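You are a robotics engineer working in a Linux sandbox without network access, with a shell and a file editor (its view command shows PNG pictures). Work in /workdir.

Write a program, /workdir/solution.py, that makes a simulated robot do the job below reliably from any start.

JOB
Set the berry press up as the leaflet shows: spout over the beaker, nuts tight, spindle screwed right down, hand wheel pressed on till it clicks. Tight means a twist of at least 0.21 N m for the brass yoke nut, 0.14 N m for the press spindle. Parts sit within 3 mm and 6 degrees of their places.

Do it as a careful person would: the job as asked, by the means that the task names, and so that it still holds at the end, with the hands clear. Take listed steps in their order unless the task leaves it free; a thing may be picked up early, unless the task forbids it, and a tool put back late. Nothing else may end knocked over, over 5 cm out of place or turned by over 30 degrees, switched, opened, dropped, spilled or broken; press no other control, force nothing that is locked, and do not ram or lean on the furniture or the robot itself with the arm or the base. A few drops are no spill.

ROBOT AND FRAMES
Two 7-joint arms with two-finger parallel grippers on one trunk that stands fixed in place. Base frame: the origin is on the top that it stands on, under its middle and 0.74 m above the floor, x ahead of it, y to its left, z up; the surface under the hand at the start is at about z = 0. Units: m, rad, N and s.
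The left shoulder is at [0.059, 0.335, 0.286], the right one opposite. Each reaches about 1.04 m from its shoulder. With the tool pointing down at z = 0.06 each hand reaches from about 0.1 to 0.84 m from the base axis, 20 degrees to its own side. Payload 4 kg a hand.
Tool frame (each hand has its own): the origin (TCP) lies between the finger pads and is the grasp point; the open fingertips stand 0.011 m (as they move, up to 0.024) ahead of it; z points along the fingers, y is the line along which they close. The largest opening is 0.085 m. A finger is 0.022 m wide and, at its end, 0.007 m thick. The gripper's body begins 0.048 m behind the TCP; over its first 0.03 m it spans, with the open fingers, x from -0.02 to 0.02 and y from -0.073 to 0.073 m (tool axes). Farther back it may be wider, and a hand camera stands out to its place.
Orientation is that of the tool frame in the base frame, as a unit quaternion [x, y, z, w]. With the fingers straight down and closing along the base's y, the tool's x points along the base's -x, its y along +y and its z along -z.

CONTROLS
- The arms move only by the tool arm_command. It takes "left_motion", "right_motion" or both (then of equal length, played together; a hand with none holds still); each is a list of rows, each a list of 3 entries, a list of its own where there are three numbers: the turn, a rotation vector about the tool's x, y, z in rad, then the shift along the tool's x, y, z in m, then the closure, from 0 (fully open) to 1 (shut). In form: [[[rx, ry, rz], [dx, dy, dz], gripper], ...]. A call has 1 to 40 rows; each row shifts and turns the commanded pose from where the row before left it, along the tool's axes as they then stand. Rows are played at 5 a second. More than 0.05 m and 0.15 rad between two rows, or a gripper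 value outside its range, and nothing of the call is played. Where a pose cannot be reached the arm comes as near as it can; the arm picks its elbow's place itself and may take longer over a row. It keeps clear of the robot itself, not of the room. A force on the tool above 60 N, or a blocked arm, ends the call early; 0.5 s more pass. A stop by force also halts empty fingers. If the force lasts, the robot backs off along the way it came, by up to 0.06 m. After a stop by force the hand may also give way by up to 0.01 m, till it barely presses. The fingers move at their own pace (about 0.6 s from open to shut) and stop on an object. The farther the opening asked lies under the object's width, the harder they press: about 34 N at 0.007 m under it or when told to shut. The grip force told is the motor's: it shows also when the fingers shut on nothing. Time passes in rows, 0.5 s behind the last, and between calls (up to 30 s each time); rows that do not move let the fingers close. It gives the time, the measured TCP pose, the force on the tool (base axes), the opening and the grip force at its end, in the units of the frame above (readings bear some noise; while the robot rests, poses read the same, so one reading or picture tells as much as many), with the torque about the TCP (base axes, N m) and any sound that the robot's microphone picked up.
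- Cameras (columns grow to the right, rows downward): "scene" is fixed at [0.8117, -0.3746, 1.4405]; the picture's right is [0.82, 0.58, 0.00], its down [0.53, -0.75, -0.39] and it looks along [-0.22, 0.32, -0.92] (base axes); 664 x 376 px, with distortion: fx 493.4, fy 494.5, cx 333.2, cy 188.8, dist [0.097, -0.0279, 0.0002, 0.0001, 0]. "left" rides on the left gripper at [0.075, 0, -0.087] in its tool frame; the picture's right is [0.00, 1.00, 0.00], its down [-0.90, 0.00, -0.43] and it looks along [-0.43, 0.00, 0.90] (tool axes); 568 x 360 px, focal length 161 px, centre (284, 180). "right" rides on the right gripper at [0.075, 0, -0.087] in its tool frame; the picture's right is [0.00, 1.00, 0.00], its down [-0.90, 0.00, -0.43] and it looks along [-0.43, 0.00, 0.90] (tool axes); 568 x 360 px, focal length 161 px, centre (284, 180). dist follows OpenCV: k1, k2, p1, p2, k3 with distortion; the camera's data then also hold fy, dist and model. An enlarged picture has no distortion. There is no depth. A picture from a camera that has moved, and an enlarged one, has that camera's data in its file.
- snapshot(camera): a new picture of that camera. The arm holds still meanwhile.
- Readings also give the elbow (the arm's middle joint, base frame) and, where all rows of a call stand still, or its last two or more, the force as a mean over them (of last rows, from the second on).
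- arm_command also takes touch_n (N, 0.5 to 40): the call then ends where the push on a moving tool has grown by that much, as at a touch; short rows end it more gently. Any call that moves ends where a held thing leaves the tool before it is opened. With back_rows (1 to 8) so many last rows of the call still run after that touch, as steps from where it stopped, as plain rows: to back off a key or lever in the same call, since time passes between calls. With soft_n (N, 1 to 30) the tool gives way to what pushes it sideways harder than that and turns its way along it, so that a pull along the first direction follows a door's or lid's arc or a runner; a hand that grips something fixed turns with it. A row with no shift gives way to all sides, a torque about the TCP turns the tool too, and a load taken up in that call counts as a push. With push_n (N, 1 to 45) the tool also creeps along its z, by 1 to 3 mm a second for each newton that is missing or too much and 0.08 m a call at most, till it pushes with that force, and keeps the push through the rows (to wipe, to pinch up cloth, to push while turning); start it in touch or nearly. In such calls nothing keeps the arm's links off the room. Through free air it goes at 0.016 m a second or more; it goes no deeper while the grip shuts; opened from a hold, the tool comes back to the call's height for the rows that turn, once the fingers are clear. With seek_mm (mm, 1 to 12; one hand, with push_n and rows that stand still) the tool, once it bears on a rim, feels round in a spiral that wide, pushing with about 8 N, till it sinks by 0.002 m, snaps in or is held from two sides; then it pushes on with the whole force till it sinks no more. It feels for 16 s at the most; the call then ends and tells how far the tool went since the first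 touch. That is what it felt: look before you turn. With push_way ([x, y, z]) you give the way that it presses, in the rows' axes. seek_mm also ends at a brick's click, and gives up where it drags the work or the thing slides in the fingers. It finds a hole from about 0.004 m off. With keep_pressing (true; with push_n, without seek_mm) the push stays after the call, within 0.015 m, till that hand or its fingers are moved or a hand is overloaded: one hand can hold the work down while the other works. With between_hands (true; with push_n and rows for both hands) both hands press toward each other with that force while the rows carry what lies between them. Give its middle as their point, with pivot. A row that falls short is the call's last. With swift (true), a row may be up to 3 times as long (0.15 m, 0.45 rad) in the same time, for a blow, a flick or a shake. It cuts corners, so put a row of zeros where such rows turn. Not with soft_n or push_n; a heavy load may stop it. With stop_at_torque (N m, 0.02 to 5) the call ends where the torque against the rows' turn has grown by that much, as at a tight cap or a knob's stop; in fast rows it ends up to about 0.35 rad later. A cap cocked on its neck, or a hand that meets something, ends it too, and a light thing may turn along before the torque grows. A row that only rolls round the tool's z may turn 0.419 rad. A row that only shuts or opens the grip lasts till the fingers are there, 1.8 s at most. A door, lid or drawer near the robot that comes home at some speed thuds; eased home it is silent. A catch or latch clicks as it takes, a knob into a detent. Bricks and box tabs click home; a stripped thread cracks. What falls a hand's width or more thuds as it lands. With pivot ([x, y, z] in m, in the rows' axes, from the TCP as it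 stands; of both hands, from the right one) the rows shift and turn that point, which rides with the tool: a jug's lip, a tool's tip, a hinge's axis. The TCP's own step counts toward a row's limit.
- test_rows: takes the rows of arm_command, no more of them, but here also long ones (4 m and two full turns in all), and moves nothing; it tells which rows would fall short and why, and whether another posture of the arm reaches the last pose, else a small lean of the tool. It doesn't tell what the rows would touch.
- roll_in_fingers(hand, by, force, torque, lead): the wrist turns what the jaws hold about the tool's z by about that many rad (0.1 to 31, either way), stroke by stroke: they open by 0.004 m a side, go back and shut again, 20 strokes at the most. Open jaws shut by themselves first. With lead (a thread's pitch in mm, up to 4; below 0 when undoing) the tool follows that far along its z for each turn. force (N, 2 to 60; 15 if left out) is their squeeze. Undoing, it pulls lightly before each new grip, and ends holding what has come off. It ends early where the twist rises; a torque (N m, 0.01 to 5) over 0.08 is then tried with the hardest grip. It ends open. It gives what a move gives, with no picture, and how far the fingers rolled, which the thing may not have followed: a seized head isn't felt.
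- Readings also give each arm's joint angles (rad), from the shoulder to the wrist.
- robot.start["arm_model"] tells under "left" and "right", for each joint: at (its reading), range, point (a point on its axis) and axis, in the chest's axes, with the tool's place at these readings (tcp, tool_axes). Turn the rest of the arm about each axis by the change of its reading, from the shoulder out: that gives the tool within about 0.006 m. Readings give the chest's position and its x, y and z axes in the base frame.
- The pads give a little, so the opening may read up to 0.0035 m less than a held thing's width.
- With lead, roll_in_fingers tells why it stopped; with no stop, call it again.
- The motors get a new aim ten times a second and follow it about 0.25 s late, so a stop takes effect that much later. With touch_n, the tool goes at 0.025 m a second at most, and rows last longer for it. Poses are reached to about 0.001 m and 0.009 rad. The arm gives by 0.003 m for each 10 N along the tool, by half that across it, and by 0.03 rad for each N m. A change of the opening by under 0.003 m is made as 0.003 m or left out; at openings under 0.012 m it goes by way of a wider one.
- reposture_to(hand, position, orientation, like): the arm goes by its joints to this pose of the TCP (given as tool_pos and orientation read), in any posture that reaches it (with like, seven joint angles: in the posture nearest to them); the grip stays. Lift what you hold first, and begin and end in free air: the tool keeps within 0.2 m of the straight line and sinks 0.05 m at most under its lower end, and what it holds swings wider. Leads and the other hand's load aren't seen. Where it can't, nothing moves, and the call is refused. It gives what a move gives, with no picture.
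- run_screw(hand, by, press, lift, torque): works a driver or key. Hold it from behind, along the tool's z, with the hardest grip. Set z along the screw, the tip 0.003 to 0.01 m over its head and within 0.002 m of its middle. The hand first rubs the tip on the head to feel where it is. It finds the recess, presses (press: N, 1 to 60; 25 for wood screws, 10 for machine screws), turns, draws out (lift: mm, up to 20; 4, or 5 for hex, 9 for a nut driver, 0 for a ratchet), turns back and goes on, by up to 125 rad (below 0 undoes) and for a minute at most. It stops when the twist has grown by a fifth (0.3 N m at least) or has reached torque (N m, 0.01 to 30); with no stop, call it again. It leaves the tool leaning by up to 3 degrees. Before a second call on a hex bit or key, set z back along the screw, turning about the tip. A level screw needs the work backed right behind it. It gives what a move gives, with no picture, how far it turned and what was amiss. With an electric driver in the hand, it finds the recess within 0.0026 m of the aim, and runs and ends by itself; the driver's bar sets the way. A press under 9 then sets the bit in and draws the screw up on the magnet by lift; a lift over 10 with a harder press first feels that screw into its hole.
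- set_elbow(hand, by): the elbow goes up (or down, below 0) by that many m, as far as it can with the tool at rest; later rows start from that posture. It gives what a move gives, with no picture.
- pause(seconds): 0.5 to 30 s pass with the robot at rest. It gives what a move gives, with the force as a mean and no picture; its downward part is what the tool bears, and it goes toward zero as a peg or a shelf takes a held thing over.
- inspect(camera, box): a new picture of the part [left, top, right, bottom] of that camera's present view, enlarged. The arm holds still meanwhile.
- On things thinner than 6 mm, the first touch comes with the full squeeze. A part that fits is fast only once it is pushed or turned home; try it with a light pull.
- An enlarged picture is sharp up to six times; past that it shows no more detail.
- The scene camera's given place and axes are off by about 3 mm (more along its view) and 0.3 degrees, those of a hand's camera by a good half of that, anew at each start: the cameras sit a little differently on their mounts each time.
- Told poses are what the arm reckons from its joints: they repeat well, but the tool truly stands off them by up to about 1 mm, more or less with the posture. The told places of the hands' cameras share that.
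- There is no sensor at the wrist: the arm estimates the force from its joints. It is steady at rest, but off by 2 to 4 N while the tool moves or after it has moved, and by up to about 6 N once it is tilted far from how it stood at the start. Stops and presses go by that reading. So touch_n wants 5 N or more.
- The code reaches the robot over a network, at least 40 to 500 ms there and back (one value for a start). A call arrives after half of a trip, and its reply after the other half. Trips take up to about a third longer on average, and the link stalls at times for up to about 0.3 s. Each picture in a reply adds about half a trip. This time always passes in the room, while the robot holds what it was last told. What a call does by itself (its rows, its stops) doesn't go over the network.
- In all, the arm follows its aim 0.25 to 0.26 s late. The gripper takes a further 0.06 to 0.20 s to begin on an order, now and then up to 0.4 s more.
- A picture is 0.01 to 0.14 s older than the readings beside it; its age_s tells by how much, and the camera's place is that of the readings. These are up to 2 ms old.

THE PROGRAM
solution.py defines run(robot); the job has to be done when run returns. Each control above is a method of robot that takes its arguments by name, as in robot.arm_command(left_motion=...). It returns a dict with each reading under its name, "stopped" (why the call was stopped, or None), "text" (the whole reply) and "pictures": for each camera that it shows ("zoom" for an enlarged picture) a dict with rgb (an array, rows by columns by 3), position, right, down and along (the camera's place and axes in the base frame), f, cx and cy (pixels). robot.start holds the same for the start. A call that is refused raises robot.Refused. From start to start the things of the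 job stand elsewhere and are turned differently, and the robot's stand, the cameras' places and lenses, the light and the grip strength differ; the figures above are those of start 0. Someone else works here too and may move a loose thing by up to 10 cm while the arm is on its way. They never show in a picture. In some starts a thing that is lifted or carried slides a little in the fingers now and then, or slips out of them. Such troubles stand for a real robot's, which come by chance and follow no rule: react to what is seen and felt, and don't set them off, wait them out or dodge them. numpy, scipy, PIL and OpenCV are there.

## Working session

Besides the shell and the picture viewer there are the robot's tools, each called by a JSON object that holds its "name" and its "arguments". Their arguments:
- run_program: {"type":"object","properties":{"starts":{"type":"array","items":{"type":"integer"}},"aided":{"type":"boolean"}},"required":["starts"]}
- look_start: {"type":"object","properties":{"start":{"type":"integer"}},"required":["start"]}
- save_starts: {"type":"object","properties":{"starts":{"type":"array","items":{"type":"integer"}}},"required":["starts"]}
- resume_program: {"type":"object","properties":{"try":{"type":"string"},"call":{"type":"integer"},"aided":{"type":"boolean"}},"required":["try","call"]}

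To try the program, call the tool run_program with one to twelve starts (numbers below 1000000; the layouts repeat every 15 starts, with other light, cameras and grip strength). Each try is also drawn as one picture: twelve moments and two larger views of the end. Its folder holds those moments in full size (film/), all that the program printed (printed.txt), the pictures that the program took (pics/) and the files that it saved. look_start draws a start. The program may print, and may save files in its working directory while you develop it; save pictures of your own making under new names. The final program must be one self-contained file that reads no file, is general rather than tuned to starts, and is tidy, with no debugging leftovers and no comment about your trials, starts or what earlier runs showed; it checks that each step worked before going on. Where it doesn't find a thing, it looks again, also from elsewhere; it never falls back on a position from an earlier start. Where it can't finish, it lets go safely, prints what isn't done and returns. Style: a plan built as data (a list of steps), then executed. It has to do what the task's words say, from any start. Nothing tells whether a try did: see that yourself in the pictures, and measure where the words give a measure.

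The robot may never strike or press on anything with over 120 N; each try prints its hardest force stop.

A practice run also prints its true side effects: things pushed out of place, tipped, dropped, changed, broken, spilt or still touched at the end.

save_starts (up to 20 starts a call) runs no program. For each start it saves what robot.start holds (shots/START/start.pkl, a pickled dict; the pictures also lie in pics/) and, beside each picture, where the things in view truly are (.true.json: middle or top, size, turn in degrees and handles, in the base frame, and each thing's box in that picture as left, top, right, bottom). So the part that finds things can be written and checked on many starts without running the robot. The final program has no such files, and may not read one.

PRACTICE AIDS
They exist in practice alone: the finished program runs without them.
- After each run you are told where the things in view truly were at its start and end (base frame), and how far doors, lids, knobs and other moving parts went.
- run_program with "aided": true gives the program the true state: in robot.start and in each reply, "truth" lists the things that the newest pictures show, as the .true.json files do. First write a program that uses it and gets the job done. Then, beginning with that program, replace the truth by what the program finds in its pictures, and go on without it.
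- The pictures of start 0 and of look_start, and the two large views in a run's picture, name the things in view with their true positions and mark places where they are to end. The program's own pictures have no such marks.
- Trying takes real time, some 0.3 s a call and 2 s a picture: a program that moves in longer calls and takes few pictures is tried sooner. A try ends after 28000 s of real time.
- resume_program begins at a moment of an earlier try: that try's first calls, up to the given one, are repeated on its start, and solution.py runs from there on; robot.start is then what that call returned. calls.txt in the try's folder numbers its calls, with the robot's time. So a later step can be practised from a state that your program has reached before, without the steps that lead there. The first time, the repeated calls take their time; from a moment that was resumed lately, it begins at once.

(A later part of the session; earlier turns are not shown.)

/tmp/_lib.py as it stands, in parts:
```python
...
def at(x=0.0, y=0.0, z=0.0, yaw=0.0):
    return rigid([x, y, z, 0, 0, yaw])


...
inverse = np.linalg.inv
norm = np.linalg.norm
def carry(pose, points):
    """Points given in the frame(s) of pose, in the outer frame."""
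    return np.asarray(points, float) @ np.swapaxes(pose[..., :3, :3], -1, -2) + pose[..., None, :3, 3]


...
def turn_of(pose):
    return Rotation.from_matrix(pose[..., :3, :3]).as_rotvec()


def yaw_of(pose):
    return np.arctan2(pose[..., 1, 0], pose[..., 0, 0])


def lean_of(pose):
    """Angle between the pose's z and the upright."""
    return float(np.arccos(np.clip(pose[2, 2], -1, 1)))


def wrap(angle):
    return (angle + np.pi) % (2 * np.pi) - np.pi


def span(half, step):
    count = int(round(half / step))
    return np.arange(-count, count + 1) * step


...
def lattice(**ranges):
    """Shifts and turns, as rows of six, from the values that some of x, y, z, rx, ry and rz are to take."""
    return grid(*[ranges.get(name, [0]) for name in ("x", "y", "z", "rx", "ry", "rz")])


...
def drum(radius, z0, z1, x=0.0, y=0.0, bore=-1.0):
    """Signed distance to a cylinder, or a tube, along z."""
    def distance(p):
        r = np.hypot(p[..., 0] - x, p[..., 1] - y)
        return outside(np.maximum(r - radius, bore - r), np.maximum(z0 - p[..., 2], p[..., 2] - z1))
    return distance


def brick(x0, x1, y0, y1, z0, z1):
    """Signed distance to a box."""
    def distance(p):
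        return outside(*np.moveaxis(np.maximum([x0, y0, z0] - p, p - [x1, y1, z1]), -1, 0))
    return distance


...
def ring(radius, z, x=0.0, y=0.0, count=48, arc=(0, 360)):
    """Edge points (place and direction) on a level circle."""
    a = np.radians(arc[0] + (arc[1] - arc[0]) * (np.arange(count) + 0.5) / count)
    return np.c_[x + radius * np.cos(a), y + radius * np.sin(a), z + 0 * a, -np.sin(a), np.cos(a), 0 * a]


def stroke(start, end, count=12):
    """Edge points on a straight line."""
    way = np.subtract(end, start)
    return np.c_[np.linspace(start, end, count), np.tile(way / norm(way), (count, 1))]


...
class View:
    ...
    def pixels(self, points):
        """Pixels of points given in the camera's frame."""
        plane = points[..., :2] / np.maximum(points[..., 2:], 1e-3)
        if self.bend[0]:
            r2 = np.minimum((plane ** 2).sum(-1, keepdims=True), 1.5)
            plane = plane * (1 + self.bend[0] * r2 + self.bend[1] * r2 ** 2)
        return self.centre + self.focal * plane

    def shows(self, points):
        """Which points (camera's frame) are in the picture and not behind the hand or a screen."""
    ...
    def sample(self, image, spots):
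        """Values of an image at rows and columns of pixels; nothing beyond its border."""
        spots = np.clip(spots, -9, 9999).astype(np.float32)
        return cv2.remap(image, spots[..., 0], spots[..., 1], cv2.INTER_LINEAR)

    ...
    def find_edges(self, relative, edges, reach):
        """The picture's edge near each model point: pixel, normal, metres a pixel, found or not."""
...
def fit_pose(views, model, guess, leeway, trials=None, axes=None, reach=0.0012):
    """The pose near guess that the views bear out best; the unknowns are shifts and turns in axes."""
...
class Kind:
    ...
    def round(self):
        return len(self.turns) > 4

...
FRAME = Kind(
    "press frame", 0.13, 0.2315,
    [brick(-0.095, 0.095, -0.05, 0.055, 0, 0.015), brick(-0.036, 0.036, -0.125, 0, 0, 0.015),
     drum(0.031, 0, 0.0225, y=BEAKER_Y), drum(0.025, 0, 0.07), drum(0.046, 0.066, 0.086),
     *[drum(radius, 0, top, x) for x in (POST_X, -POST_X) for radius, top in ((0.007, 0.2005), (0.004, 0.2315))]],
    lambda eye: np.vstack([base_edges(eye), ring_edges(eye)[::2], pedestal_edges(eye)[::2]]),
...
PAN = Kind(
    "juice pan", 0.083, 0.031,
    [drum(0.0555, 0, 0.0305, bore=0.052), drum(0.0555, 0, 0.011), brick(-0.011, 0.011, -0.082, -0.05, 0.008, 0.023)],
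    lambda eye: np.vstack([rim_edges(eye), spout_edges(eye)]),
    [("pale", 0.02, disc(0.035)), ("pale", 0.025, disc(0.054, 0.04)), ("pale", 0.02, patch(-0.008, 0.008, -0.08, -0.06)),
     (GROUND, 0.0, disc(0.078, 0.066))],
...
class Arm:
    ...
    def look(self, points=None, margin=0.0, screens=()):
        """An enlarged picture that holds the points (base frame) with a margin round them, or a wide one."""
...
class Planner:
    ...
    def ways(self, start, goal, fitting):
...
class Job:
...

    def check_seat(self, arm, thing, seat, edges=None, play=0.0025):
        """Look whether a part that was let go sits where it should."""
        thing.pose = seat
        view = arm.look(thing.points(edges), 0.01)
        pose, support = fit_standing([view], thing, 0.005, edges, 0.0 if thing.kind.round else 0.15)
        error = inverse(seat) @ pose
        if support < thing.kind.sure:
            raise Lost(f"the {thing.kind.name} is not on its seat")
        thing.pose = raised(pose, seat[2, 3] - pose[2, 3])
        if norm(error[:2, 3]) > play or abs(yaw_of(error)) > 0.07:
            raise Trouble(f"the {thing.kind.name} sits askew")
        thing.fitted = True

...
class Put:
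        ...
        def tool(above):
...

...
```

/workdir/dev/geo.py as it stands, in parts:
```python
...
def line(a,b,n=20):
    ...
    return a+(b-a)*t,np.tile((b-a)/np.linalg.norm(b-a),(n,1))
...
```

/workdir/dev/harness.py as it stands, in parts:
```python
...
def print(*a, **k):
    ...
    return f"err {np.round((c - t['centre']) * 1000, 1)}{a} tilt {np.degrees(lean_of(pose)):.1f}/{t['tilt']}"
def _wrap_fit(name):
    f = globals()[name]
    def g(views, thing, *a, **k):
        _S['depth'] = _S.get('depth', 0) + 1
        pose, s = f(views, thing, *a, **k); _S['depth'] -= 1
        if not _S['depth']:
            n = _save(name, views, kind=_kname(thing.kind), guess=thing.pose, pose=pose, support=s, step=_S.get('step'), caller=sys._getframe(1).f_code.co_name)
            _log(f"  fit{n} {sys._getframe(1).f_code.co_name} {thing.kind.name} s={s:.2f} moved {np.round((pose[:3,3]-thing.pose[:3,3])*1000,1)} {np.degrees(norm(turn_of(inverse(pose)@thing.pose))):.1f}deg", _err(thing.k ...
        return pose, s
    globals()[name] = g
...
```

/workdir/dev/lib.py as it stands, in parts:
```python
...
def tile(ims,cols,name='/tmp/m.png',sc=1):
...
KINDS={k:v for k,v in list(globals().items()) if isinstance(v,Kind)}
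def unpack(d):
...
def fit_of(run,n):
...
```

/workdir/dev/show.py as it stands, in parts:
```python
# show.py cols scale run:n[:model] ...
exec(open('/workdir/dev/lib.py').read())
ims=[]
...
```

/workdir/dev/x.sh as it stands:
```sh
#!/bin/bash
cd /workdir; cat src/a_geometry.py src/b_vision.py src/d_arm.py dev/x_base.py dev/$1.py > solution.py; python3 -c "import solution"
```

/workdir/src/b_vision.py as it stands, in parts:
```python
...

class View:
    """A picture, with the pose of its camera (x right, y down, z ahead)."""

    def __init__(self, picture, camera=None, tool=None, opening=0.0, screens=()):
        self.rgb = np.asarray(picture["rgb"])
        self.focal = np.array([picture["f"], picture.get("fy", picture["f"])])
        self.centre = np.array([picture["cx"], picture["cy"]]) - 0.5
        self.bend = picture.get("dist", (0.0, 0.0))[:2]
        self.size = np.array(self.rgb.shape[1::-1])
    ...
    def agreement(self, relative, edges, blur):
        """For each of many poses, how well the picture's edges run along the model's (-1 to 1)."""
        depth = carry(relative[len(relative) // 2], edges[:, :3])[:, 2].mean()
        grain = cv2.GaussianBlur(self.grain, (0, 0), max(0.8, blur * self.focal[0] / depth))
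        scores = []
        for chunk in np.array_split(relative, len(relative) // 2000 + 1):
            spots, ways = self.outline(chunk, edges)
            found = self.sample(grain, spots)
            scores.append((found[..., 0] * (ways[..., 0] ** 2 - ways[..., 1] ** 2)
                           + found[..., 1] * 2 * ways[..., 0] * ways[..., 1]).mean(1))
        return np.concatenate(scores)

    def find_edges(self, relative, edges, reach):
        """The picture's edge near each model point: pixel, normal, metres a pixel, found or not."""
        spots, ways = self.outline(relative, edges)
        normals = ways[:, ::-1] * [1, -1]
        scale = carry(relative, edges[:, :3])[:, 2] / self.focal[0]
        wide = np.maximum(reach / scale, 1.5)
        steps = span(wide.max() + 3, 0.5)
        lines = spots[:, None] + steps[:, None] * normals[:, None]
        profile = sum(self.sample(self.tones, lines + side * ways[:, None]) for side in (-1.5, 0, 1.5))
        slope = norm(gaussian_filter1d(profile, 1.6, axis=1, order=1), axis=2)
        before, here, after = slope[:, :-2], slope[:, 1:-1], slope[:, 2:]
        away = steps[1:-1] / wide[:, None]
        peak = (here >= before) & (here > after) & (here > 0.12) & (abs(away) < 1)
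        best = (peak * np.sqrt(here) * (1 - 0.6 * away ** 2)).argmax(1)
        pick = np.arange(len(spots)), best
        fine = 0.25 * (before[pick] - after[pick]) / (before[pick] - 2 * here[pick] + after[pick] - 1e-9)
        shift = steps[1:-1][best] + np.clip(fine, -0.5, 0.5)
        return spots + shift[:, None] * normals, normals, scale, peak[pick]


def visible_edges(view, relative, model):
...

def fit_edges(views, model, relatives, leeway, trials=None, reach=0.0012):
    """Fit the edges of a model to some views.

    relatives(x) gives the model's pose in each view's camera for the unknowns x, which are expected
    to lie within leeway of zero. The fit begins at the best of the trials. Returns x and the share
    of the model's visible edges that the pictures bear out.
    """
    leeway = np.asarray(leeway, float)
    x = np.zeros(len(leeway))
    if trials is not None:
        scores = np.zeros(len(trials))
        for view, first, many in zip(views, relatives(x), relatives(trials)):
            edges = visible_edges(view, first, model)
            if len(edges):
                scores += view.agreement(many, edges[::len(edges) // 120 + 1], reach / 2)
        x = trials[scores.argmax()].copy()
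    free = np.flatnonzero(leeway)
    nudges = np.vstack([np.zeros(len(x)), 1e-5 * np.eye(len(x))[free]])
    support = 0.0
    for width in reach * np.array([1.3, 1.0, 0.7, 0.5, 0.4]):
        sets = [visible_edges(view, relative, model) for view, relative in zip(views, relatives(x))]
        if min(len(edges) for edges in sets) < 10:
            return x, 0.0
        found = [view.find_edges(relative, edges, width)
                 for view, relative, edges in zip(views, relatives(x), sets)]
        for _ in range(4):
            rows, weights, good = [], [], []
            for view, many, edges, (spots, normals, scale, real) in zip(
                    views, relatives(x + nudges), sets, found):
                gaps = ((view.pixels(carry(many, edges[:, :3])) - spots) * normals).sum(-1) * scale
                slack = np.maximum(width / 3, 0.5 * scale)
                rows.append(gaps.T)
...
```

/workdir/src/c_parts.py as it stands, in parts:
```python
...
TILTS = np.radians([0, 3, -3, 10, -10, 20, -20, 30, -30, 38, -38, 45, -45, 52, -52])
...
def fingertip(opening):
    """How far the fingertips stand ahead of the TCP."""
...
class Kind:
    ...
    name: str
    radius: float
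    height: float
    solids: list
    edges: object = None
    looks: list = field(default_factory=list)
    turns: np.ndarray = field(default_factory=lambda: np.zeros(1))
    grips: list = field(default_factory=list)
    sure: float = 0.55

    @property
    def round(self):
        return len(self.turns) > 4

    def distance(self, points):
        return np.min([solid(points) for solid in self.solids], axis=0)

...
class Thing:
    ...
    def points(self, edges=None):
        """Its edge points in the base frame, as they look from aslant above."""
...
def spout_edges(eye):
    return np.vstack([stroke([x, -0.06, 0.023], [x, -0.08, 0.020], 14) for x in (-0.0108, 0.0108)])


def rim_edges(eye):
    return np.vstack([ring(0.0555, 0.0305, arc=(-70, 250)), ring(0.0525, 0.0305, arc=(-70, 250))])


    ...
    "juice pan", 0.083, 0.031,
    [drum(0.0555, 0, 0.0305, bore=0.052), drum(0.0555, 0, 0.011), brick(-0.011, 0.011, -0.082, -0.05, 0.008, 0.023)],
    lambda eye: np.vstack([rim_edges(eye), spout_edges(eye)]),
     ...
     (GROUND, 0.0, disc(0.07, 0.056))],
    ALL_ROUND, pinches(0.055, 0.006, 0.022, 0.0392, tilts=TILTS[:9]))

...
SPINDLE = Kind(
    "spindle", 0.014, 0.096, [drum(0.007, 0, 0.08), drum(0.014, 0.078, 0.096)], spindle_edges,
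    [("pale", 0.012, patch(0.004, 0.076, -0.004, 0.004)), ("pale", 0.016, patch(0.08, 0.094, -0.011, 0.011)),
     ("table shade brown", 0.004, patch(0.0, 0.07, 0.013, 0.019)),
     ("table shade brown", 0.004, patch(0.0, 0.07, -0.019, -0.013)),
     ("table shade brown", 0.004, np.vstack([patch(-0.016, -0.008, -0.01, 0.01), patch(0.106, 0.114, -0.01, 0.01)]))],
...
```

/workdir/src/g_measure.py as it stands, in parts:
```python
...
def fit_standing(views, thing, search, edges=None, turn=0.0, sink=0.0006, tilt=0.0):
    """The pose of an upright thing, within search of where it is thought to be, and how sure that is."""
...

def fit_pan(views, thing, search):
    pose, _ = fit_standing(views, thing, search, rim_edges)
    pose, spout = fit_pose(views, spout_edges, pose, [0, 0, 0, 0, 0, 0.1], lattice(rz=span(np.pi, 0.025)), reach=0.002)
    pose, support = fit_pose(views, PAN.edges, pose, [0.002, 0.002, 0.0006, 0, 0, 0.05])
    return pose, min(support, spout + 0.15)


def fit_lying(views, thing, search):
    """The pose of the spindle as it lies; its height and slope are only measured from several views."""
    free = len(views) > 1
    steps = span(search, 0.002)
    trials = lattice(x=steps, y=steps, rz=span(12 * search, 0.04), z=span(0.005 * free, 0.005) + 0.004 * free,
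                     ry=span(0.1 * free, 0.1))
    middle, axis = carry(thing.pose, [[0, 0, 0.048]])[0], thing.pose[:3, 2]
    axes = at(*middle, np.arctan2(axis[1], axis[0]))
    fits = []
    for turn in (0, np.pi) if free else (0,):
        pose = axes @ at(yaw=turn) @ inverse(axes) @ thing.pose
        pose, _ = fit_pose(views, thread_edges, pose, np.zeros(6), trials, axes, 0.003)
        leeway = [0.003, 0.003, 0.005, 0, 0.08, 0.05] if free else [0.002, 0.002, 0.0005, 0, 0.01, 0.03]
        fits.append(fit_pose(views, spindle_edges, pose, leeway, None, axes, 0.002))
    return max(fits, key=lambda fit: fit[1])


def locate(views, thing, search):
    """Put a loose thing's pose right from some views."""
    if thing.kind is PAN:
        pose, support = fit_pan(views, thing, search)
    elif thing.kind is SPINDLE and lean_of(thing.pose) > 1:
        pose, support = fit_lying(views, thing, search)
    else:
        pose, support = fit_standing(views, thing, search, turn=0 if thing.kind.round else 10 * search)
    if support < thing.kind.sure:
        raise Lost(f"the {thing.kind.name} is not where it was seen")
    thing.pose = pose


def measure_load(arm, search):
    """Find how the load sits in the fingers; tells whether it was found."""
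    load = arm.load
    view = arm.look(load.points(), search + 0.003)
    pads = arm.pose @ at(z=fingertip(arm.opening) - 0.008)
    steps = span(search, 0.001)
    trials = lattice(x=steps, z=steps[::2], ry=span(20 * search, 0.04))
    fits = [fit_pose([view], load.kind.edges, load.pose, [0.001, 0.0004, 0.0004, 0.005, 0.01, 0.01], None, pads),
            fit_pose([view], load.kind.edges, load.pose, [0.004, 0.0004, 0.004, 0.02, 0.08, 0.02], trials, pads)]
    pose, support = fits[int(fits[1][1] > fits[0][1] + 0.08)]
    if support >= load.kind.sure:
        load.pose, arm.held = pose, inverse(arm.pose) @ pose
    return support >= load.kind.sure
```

View /tmp/m.png

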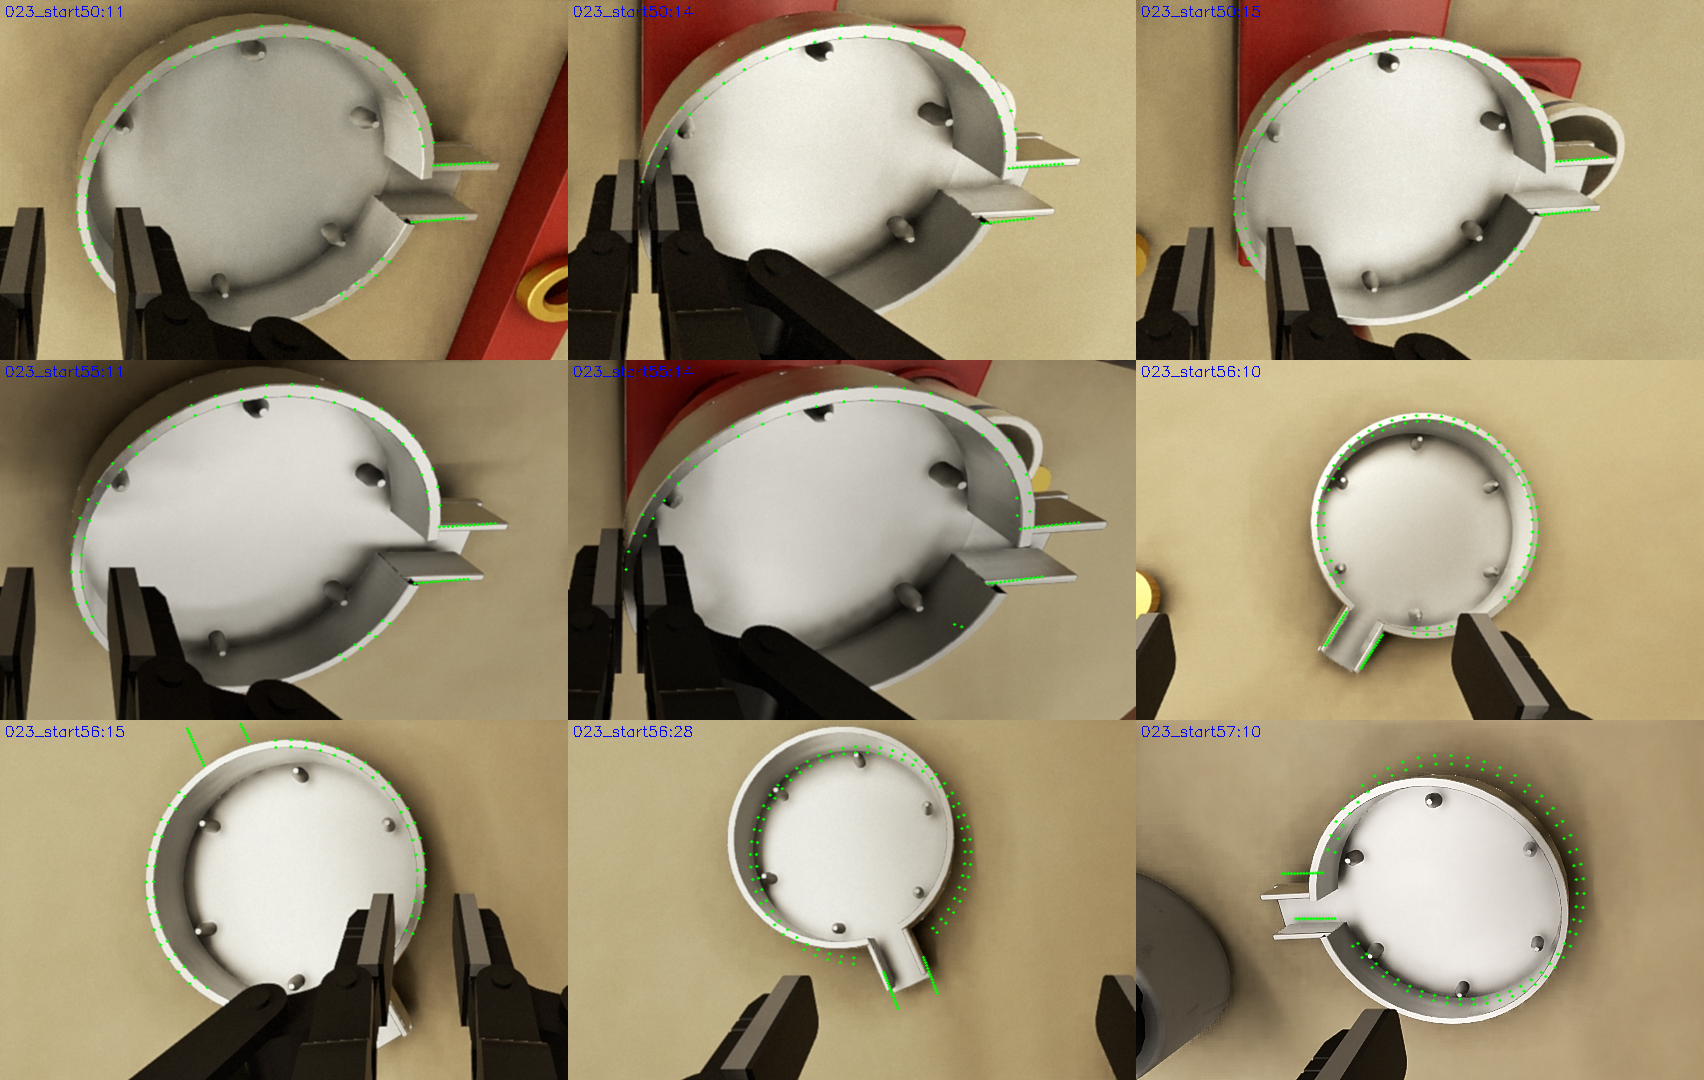

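```bash
cd /workdir && cat >> dev/lib.py <<'E'
import re
def all_fits(pattern,want=lambda f:True):
    for p in sorted(glob.glob(f'/workdir/runs/{pattern}/fit*.pkl')):
        f=pickle.load(open(p,'rb'))
        if 'kind' in f and want(f):
            f['views']=[unpack(d) for d in f['views']]; f['id']=p.split('/')[-2].replace('_start','_')+':'+str(int(p[-7:-4])); yield f
def true_pose(f,near=None):
    K=KINDS[f['kind']]; near=f['pose'] if near is None else near; off=[0,{FRAME:-.035,PAN:-.0135}.get(K,0),K.height/2]
    ts=[t for t in f['truth'] if t['name'].split()[-1]==K.name.split()[-1]]
    if not ts: return None
    t=min(ts,key=lambda t:norm(t['centre']-carry(near,[off])[0]))
    if K.round: P=near.copy(); P[:3,3]+=t['centre']-carry(near,[off])[0]; return P
    y=np.radians(t['yaw']); y=yaw_of(near)+wrap((y-yaw_of(near))*len(K.turns))/len(K.turns)
    return at(*t['centre'],y)@at(*-np.array(off))
E
cat > /tmp/a.py <<'E'
exec(open('/workdir/dev/lib.py').read())
D=[]
for f in all_fits('023*',lambda f:f['kind']=='PAN' and f['caller'] in('locate','check_seat') and f['support']>.7):
    T=true_pose(f); P,s=fit_pose(f['views'],rim_edges,f['pose'],[.002,.002,.002,0,0,0])
    P=at(*P[:3,3],yaw_of(T)); D.append((f,P))
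print(len(D))
# rectified pictures of the spout at the height of the cheeks
ims=[]
for f,P in D[::2][:14]:
    v=f['views'][0]; X,Y=np.meshgrid(np.arange(-.02,.02,2e-4),np.arange(-.045,-.095,-2e-4)); Z=.0235+(Y+.06)*.14
    im=v.sample(v.rgb,v.pixels(carry(inverse(v.camera)@P,np.dstack([X,Y,Z]))))[...,::-1].copy()
    e=(inverse(P)@v.camera)[:3,3]-[0,-.07,.022]
    for x in (-.011,.011): cv2.line(im,(int((x+.02)/2e-4),0),(int((x+.02)/2e-4),250),(0,255,0),1)
    cv2.putText(im,f'{e[0]/e[2]:.2f} {e[1]/e[2]:.2f}',(2,245),0,.5,(255,0,0),1); ims.append(im)
tile(ims,7)
pickle.dump([(f['id'],P) for f,P in D],open('/tmp/pans.pkl','wb'))
E
python3 /tmp/a.py
```

```text
40
```

View /tmp/m.png

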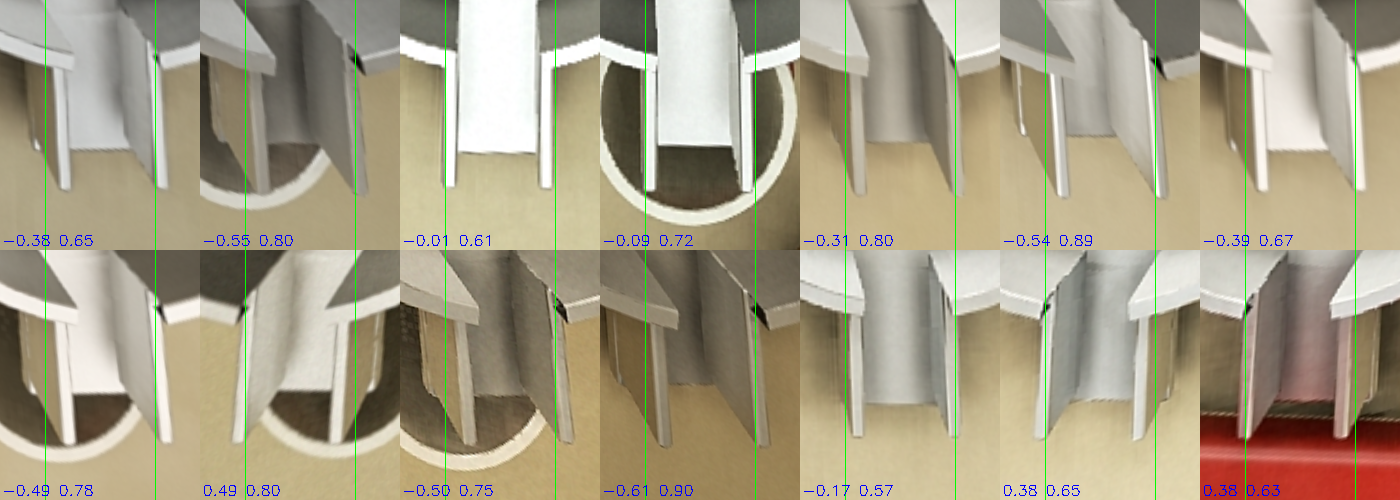

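```bash
cd /workdir && cat > /tmp/a.py <<'E'
exec(open('/workdir/dev/lib.py').read())
D=[(fit_of(i.split(':')[0].replace('_','_start'),int(i.split(':')[1]))['views'][0],P) for i,P in pickle.load(open('/tmp/pans.pkl','rb'))]
def make(g): return lambda eye: np.vstack([stroke([s*x,-.061,g[2]],[s*x,-.076,g[3]],8) for s in(1,-1) for x in g[:2]]+[stroke([s*(g[0]-.0005),g[4],g[3]],[s*(g[1]+.0005),g[4],g[3]],2) for s in (1,-1)])
g=np.array([.0104,.0082,.026,.026,-.079]); yaw=np.zeros(len(D))
for w in (.0015,.001,.0008,.0006,.0005):
    R=[];J=[];W=[]
    for i,(v,P) in enumerate(D):
        rel=lambda a:inverse(v.camera)@P@at(yaw=a); e=make(g)(0); m=v.shows(carry(rel(yaw[i]),e[:,:3]))
        if m.sum()<20: continue
        sp,n,sc,ok=v.find_edges(rel(yaw[i]),e[m],w)
        res=lambda g,a:((v.pixels(carry(rel(a),make(g)(0)[m,:3]))-sp)*n).sum(1)*sc
        r=res(g,yaw[i]); j=np.zeros((len(r),5+len(D))); j[:,:5]=np.array([(res(g+1e-5*d,yaw[i])-r)/1e-5 for d in np.eye(5)]).T; j[:,5+i]=(res(g,yaw[i]+1e-4)-r)/1e-4
        R.append(r);J.append(j);W.append(ok/(1+(r/(w/3))**2)/3e-4**2)
    R,J,W=np.concatenate(R),np.vstack(J),np.concatenate(W); st=np.r_[[1.]*5,[.007**-2]*len(D)]
    d=np.linalg.solve(J.T*W@J+np.diag(st),J.T*W@R+st*np.r_[np.zeros(5),yaw]); g-=d[:5]; yaw-=d[5:]
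    print(g*1000,np.degrees(yaw).std().round(2),(abs(R)<3e-4).mean().round(2))
E
python3 /tmp/a.py
```

```text
[ 10.487    8.3478  25.5719  25.5596 -79.0629] 0.25 0.46
[ 10.5137   8.3822  25.4635  25.4562 -79.052 ] 0.31 0.79
[ 10.5142   8.4023  25.441   25.4425 -79.0185] 0.33 0.86
[ 10.5079   8.4161  25.3822  25.3871 -79.0383] 0.34 0.9
[ 10.5028   8.4281  25.3599  25.3655 -79.0436] 0.35 0.91
```

```bash
cd /workdir && python3 - <<'E'
s=open('src/c_parts.py').read()
s=s.replace("""    return np.vstack([stroke([x, -0.06, 0.023], [x, -0.08, 0.020], 14) for x in (-0.0108, 0.0108)])""",
"""    return np.vstack([stroke([x, -0.061, 0.0259], [x, -0.077, 0.0259], 10) for x in (-0.0105, -0.0084, 0.0084, 0.0105)])""")
s=s.replace("ring(0.0555, 0.0305, arc=(-70, 250)), ring(0.0525, 0.0305, arc=(-70, 250))","ring(0.0555, 0.031, arc=(-70, 250)), ring(0.0525, 0.031, arc=(-70, 250))")
s=s.replace("[drum(0.0555, 0, 0.0305, bore=0.052), drum(0.0555, 0, 0.011), brick(-0.011, 0.011, -0.082, -0.05, 0.008, 0.023)]","[drum(0.0555, 0, 0.031, bore=0.052), drum(0.0555, 0, 0.011), brick(-0.011, 0.011, -0.08, -0.05, 0.004, 0.026)]")
open('src/c_parts.py','w').write(s)
E
cat > dev/reg.py <<'E'
# reg.py RUNGLOB [kinds] [stride]: regression of the table fits, from disturbed guesses
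exec(open('/workdir/dev/lib.py').read())
import collections,time
rng=np.random.default_rng(0); R=collections.defaultdict(list); kinds=sys.argv[2].split(',') if len(sys.argv)>2 and sys.argv[2] else None; t0=time.time()
stride=int(sys.argv[3]) if len(sys.argv)>3 else 1; cnt=collections.Counter()
def want(f):
    if f['caller']!='locate' or f['kind']=='SPINDLE' or (kinds and f['kind'] not in kinds): return False
    cnt[f['kind']]+=1; return cnt[f['kind']]//2%stride==0
for f in all_fits(sys.argv[1],want):
    K=KINDS[f['kind']]; T=true_pose(f,f['guess']); v=f['views'][0]
    if T is None or norm(T[:3,3]-f['guess'][:3,3])>.02: continue
    close=v.opening<.08; search=.004 if close else .016
    for absent in (0,0,1):
        a=rng.uniform(0,6.3); r=rng.uniform(.03,.05) if absent else search*.8*np.sqrt(rng.uniform())
        G=at(r*np.cos(a),r*np.sin(a))@T@at(yaw=0 if K.round else rng.uniform(-4,4)*search); th=Thing(K,G)
        P,s=fit_loose(f['views'],th,search); d=inverse(T)@P
        good=norm(d[:2,3])<.003 and (K.round or abs(yaw_of(d))<.03)
        R[K.name].append((absent,good,s,f['id'],np.degrees(yaw_of(d))))
for k,r in R.items():
    p=[x for x in r if not x[0]]; ok=np.array([x[2] for x in p if x[1]]); ab=np.array([x[2] for x in r if x[0] and not x[1]])
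    print(f'{k:15s} n={len(p)} support min {ok.min():.2f} med {np.median(ok):.2f} | absent max {ab.max():.2f} | yaw sd {np.std([x[4] for x in p if x[1]]):.2f} | wrong',[(x[3],round(x[2],2)) for x in p if not x[1]][:6],sum(not x[1] for x in p))
print(round(time.time()-t0))
E
python3 - <<'E'
s=open('/workdir/src/g_measure.py').read()
old=s[s.index("def fit_pan("):s.index("def fit_lying(")]
new='''def fit_pan(views, thing, search):
    """The pan's pose, from its rim and then its spout, which a wide search looks for all round."""
    pose, _ = fit_standing(views, thing, search, rim_edges)
    turns = lattice(rz=span(np.pi if search > 0.005 else 0.12, 0.01))
    turned, spout = fit_pose(views, spout_edges, pose, [0, 0, 0, 0, 0, 0.1], turns)
    pose, support = fit_pose(views, PAN.edges, turned if spout > 0.5 else pose, [0.002, 0.002, 0.0006, 0, 0, 0.03])
    return pose, support if spout > 0.5 or search < 0.005 else 0.0


'''
s=s.replace(old,new)
old=s[s.index("def locate("):s.index("    if support < thing.kind.sure")]
new='''def fit_loose(views, thing, search):
    if thing.kind is PAN:
        return fit_pan(views, thing, search)
    if thing.kind is SPINDLE and lean_of(thing.pose) > 1:
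        return fit_lying(views, thing, search)
    return fit_standing(views, thing, search, turn=0 if thing.kind.round else 10 * search)


def locate(views, thing, search):
    """Put a loose thing's pose right from some views."""
    pose, support = fit_loose(views, thing, search)
'''
s=s.replace(old,new)
open('/workdir/src/g_measure.py','w').write(s)
s=open('/workdir/dev/harness.py').read()
s=s.replace("def _wrap_fit(name):","def _caller():\n    n = sys._getframe(2).f_code.co_name\n    return 'locate' if n == 'fit_loose' else n\ndef _wrap_fit(name):").replace("sys._getframe(1).f_code.co_name","_caller()")
open('/workdir/dev/harness.py','w').write(s)
E
python3 dev/reg.py '02[13]*'
```

```text
beaker          n=52 support min 0.90 med 0.97 | absent max 0.53 | yaw sd 0.00 | wrong [] 0
juice pan       n=82 support min 0.00 med 0.93 | absent max 0.38 | yaw sd 0.40 | wrong [('023_56:19', 0.0)] 1
basket          n=48 support min 0.73 med 0.81 | absent max 0.74 | yaw sd 0.00 | wrong [] 0
press plate     n=48 support min 0.93 med 0.99 | absent max 0.71 | yaw sd 0.00 | wrong [] 0
pressure block  n=50 support min 0.70 med 0.95 | absent max 0.56 | yaw sd 0.00 | wrong [] 0
yoke            n=44 support min 0.66 med 0.76 | absent max 0.60 | yaw sd 0.32 | wrong [] 0
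nut             n=80 support min 0.68 med 0.85 | absent max 0.47 | yaw sd 0.00 | wrong [] 0
hand wheel      n=32 support min 0.79 med 0.97 | absent max 0.43 | yaw sd 0.00 | wrong [] 0
16
```

```bash
cd /workdir && python3 - <<'E'
s=open('src/b_vision.py').read()
s=s.replace('''        shift = steps[1:-1][best] + np.clip(fine, -0.5, 0.5)
        return spots + shift[:, None] * normals, normals, scale, peak[pick]''','''        spots = spots + (steps[1:-1][best] + np.clip(fine, -0.5, 0.5))[:, None] * normals
        grain = sum(self.sample(self.grain, (spots + side * ways)[None])[0] for side in (-2, 0, 2))
        return spots, normals, scale, peak[pick] & (along(grain, ways) > 0.7 * norm(grain, axis=1) + 0.1)''')
s=s.replace('''            found = self.sample(grain, spots)
            scores.append((found[..., 0] * (ways[..., 0] ** 2 - ways[..., 1] ** 2)
                           + found[..., 1] * 2 * ways[..., 0] * ways[..., 1]).mean(1))''','''            scores.append(along(self.sample(grain, spots), ways).mean(1))''')
s=s.replace('''class View:''','''def along(grain, ways):
    """How well a picture's grain runs along some unit directions (-1 to 1)."""
    return grain[..., 0] * (ways[..., 0] ** 2 - ways[..., 1] ** 2) + grain[..., 1] * 2 * ways[..., 0] * ways[..., 1]


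class View:''')
open('src/b_vision.py','w').write(s)
E
python3 dev/reg.py '02[13]*'; cat > /tmp/a.py <<'E'
exec(open('/workdir/dev/lib.py').read())
for r,n in (('023_start56',10),('023_start56',28),('023_start57',10),('023_start54',15)):
    f=fit_of(r,n); T=true_pose(f,f['guess']); print(r,n,'guess err',(f['guess'][:2,3]-T[:2,3])*1000,end=' ')
    P,s=fit_loose(f['views'],Thing(PAN,f['guess']),.016); print((P[:3,3]-T[:3,3])*1000,round(s,2))
E
python3 /tmp/a.py
```

```text
beaker          n=52 support min 0.90 med 0.98 | absent max 0.28 | yaw sd 0.00 | wrong [] 0
juice pan       n=82 support min 0.00 med 0.93 | absent max 0.26 | yaw sd 0.40 | wrong [('023_56:19', 0.0)] 1
basket          n=48 support min 0.58 med 0.66 | absent max 0.30 | yaw sd 0.00 | wrong [] 0
press plate     n=48 support min 0.90 med 0.93 | absent max 0.21 | yaw sd 0.00 | wrong [] 0
pressure block  n=50 support min 0.65 med 0.95 | absent max 0.35 | yaw sd 0.00 | wrong [] 0
yoke            n=44 support min 0.66 med 0.76 | absent max 0.40 | yaw sd 0.32 | wrong [] 0
nut             n=80 support min 0.68 med 0.84 | absent max 0.35 | yaw sd 0.00 | wrong [] 0
hand wheel      n=32 support min 0.75 med 0.95 | absent max 0.23 | yaw sd 0.00 | wrong [] 0
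17
023_start56 10 guess err [1.6823 1.2415] [ 0.6885 -1.5066  0.4259] 0.84
023_start56 28 guess err [-21.5391  -3.1736] [-8.1092 -9.1572 -4.1792] 0.0
023_start57 10 guess err [1.4447 0.7579] [0.734  0.599  0.5744] 0.99
023_start54 15 guess err [0.4338 1.0858] [0.7946 0.8537 0.2233] 0.96
```

```bash
cd /workdir && python3 - <<'E'
s=open('src/b_vision.py').read()
old=s[s.index("def fit_edges("):s.index("    free = np.flatnonzero(leeway)")]
new='''def fit_edges(views, model, relatives, leeway, trials=None, reach=0.0012):
    """Fit the edges of a model to some views.

    relatives(x) gives the model's pose in each view's camera for the unknowns x, which are expected
    to lie within leeway of zero. The fit begins at the best few of the trials. Returns x and the share
    of the model's visible edges that the pictures bear out.
    """
    trials = np.zeros((1, 6)) if trials is None else trials
    scores = np.zeros(len(trials))
    for view, first, many in zip(views, relatives(np.zeros(6)), relatives(trials)):
        edges = visible_edges(view, first, model)
        if len(edges) and len(trials) > 1:
            scores += view.agreement(many, edges[::len(edges) // 120 + 1], reach / 2)
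    fits = []
    while len(fits) < 4 and scores.max() > -np.inf and not any(support > 0.8 for _, support in fits):
        start = trials[scores.argmax()]
        fits.append(settle(views, model, relatives, np.asarray(leeway, float), start.copy(), reach))
        scores[norm((trials - start) * [1, 1, 1, 0.06, 0.06, 0.06], axis=1) < 2 * reach] = -np.inf
    return fits[int(np.argmax([support - 0.02 * rank for rank, (_, support) in enumerate(fits)]))]


def settle(views, model, relatives, leeway, x, reach):
    """Draw the model's edges, from x on, to the nearest edges of the pictures."""
'''
s=s.replace(old,new)
open('src/b_vision.py','w').write(s)
s=open('src/c_parts.py').read()
s=s.replace("sure: float = 0.55","sure: float = 0.48").replace("tilts=TILTS[:9]))","tilts=TILTS[:9]), 0.42)")
open('src/c_parts.py','w').write(s)
s=open('src/g_measure.py').read()
old=s[s.index("def measure_load("):]
new='''def fit_load(view, load, search):
    """The pose of a thing between the pads: where it was, or slid and swung by up to search."""
    pads = view.tool @ at(z=fingertip(view.opening) - 0.008)
    turn = 0.09 if load.kind is PAN else 0.0
    snug = fit_pose([view], load.kind.edges, load.pose, [0.001, 0.0004, 0.0004, 0.005, 0.01, 0.01 + turn],
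                    lattice(x=span(0.002, 0.001), rz=span(turn, 0.01)), pads)
    steps = span(search, 0.001)
    slid = fit_pose([view], load.kind.edges, snug[0] if snug[1] > 0.4 else load.pose,
                    [0.004, 0.0004, 0.004, 0.02, 0.08, 0.02 + turn],
                    lattice(x=steps, z=steps[::2], ry=span(20 * search, 0.04)), pads)
    return slid if slid[1] > snug[1] + 0.08 else snug


def measure_load(arm, search):
    """Find how the load sits in the fingers; tells whether it was found."""
    load = arm.load
    pose, support = fit_load(arm.look(load.points(), search + 0.003), load, search)
    if support >= load.kind.sure:
        load.pose, arm.held = pose, inverse(arm.pose) @ pose
    return support >= load.kind.sure


'''
s=s.replace(old,new)
open('src/g_measure.py','w').write(s)
E
cat > dev/regl.py <<'E'
# regl.py RUNGLOB [kinds]: regression of the in-hand fits, from the nominal grip
exec(open('/workdir/dev/lib.py').read())
import collections
kinds=sys.argv[2].split(',') if len(sys.argv)>2 else None; R=collections.defaultdict(list)
for f in all_fits(sys.argv[1],lambda f:f['caller']=='load' and (not kinds or f['kind'] in kinds)):
    K=KINDS[f['kind']]; v=f['views'][0]; G=v.tool@f['nominal']; P,s=fit_load(v,Thing(K,G),.01); T=true_pose(f,P)
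    if T is None: continue
    p=v.tool@at(z=fingertip(v.opening)-.008); d=inverse(p)@P@inverse(G)@p; c=[[0,0,K.height/2]]
    t=min((t for t in f['truth'] if t['name'].split()[-1]==K.name.split()[-1]),key=lambda t:norm(t['centre']-P[:3,3]))
    e=(carry(P,c)-carry(T,c))[0]*1000; et=np.degrees(lean_of(P))-t['tilt']; ey=0 if K.round else np.degrees(wrap(yaw_of(P)-yaw_of(T)))
    R[K.name].append([s,*e,et,ey])
    if s<.55 or norm(e)>3 or abs(et)>2 or abs(ey)>1.5 or norm(d[:3,3])>.004 or abs(turn_of(d)[1])>.05: print(f['id'],K.name,f's={s:.2f} off',(d[:3,3]*1000).round(1),np.degrees(turn_of(d)).round(1),'err',e.round(1),f"tilt {t['tilt']} {et:+.1f} yaw {ey:.1f}")
for k,r in R.items(): r=np.array(r); print(f'{k:15s} n={len(r)} smin {r[:,0].min():.2f} mean',r.mean(0).round(2),'sd',r[:,1:].std(0).round(1))
E
python3 dev/regl.py '02[13]*'
```

```text
021_0:72 spindle s=0.79 off [ 2.3 -0.  -4.5] [-0.1 -2.3  0.3] err [ 1.6 -3.5  1. ] tilt 1 -0.6 yaw 0.0
023_46:32 pressure block s=0.81 off [-1.2  0.   1.2] [0.2 3.  0. ] err [-1.4 -1.1 -2.3] tilt 1 +2.0 yaw 0.0
023_47:43 yoke s=0.79 off [-0.2  0.1  1.2] [ 0.3  2.2 -0.2] err [ 0.1 -0.1  0.6] tilt 3 -2.5 yaw -0.3
023_47:67 spindle s=0.73 off [-0.3 -0.3  1.2] [ 0.2  3.  -0.8] err [ 0.3 -0.3  1.1] tilt 0 +0.4 yaw 0.0
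023_48:12 juice pan s=0.65 off [ 2.7 -0.2 -3.5] [-1.2 -2.2  3.9] err [-0.5  0.6  2.8] tilt 1 +2.1 yaw 0.6
023_48:64 spindle s=0.46 off [-1.3  0.   3. ] [ 0.2  2.5 -0.4] err [-0.4  3.6 -0.6] tilt 2 +0.5 yaw 0.0
023_48:65 spindle s=0.80 off [-2.7  0.5  4.6] [-0.2  1.6  1.3] err [0.3 0.7 0. ] tilt 2 -0.1 yaw 0.0
023_49:32 pressure block s=0.81 off [-2.1 -0.2  1.3] [-0.   2.4  0. ] err [-0.8 -0.1 -2.3] tilt 1 +2.4 yaw 0.0
023_50:72 spindle s=0.74 off [ 1.5  0.  -0.1] [-0.  -0.1  0.1] err [-0.4  0.4 -1.9] tilt 88 -3.1 yaw 0.0
023_53:40 pressure block s=0.86 off [-1.  -0.1  1.6] [-0.   1.9  0. ] err [-1.1  0.7 -2.8] tilt 1 +0.6 yaw 0.0
023_54:42 pressure block s=0.80 off [-1.4  0.1  1.9] [ 0.   2.1 -0. ] err [-0.6 -0.6 -2.4] tilt 0 +2.0 yaw 0.0
023_54:48 yoke s=0.68 off [-1.4 -0.   1.2] [0.4 2.  0.3] err [-0.1 -0.7  0.4] tilt 0 +2.3 yaw -0.3
023_55:65 spindle s=0.53 off [ 0.5 -0.1 -0. ] [-0.   0.2  0. ] err [ 1.1  1.4 -0.4] tilt 1 -0.6 yaw 0.0
beaker          n=26 smin 0.79 mean [ 0.88  0.07  0.01 -0.4   0.13  0.  ] sd [0.5 0.6 0.5 0.3 0. ]
juice pan       n=26 smin 0.62 mean [ 0.85  0.15 -0.03  0.28  0.08  0.07] sd [0.5 0.7 0.8 0.6 0.5]
basket          n=26 smin 0.67 mean [ 0.72  0.08 -0.16 -0.12  0.12  0.  ] sd [0.4 0.6 0.7 0.4 0. ]
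press plate     n=24 smin 0.73 mean [ 0.84  0.02  0.    0.09 -0.07  0.  ] sd [0.5 0.5 0.5 0.5 0. ]
pressure block  n=22 smin 0.70 mean [ 0.81 -0.36 -0.25 -0.76  0.3   0.  ] sd [0.6 0.5 1.2 1.1 0. ]
yoke            n=22 smin 0.60 mean [ 0.71  0.42 -0.32  0.48  0.09 -0.17] sd [0.5 0.5 0.6 1.2 0.3]
nut             n=40 smin 0.58 mean [ 0.74  0.59 -0.2   0.99 -0.24  0.  ] sd [0.5 0.6 0.5 0.5 0. ]
spindle         n=24 smin 0.46 mean [ 0.72  0.19  0.08 -0.12 -0.45  0.  ] sd [0.8 1.4 0.9 0.8 0. ]
hand wheel      n=16 smin 0.80 mean [ 0.9  -0.09  0.03 -0.7   0.16  0.  ] sd [0.4 0.4 0.4 0.3 0. ]
```

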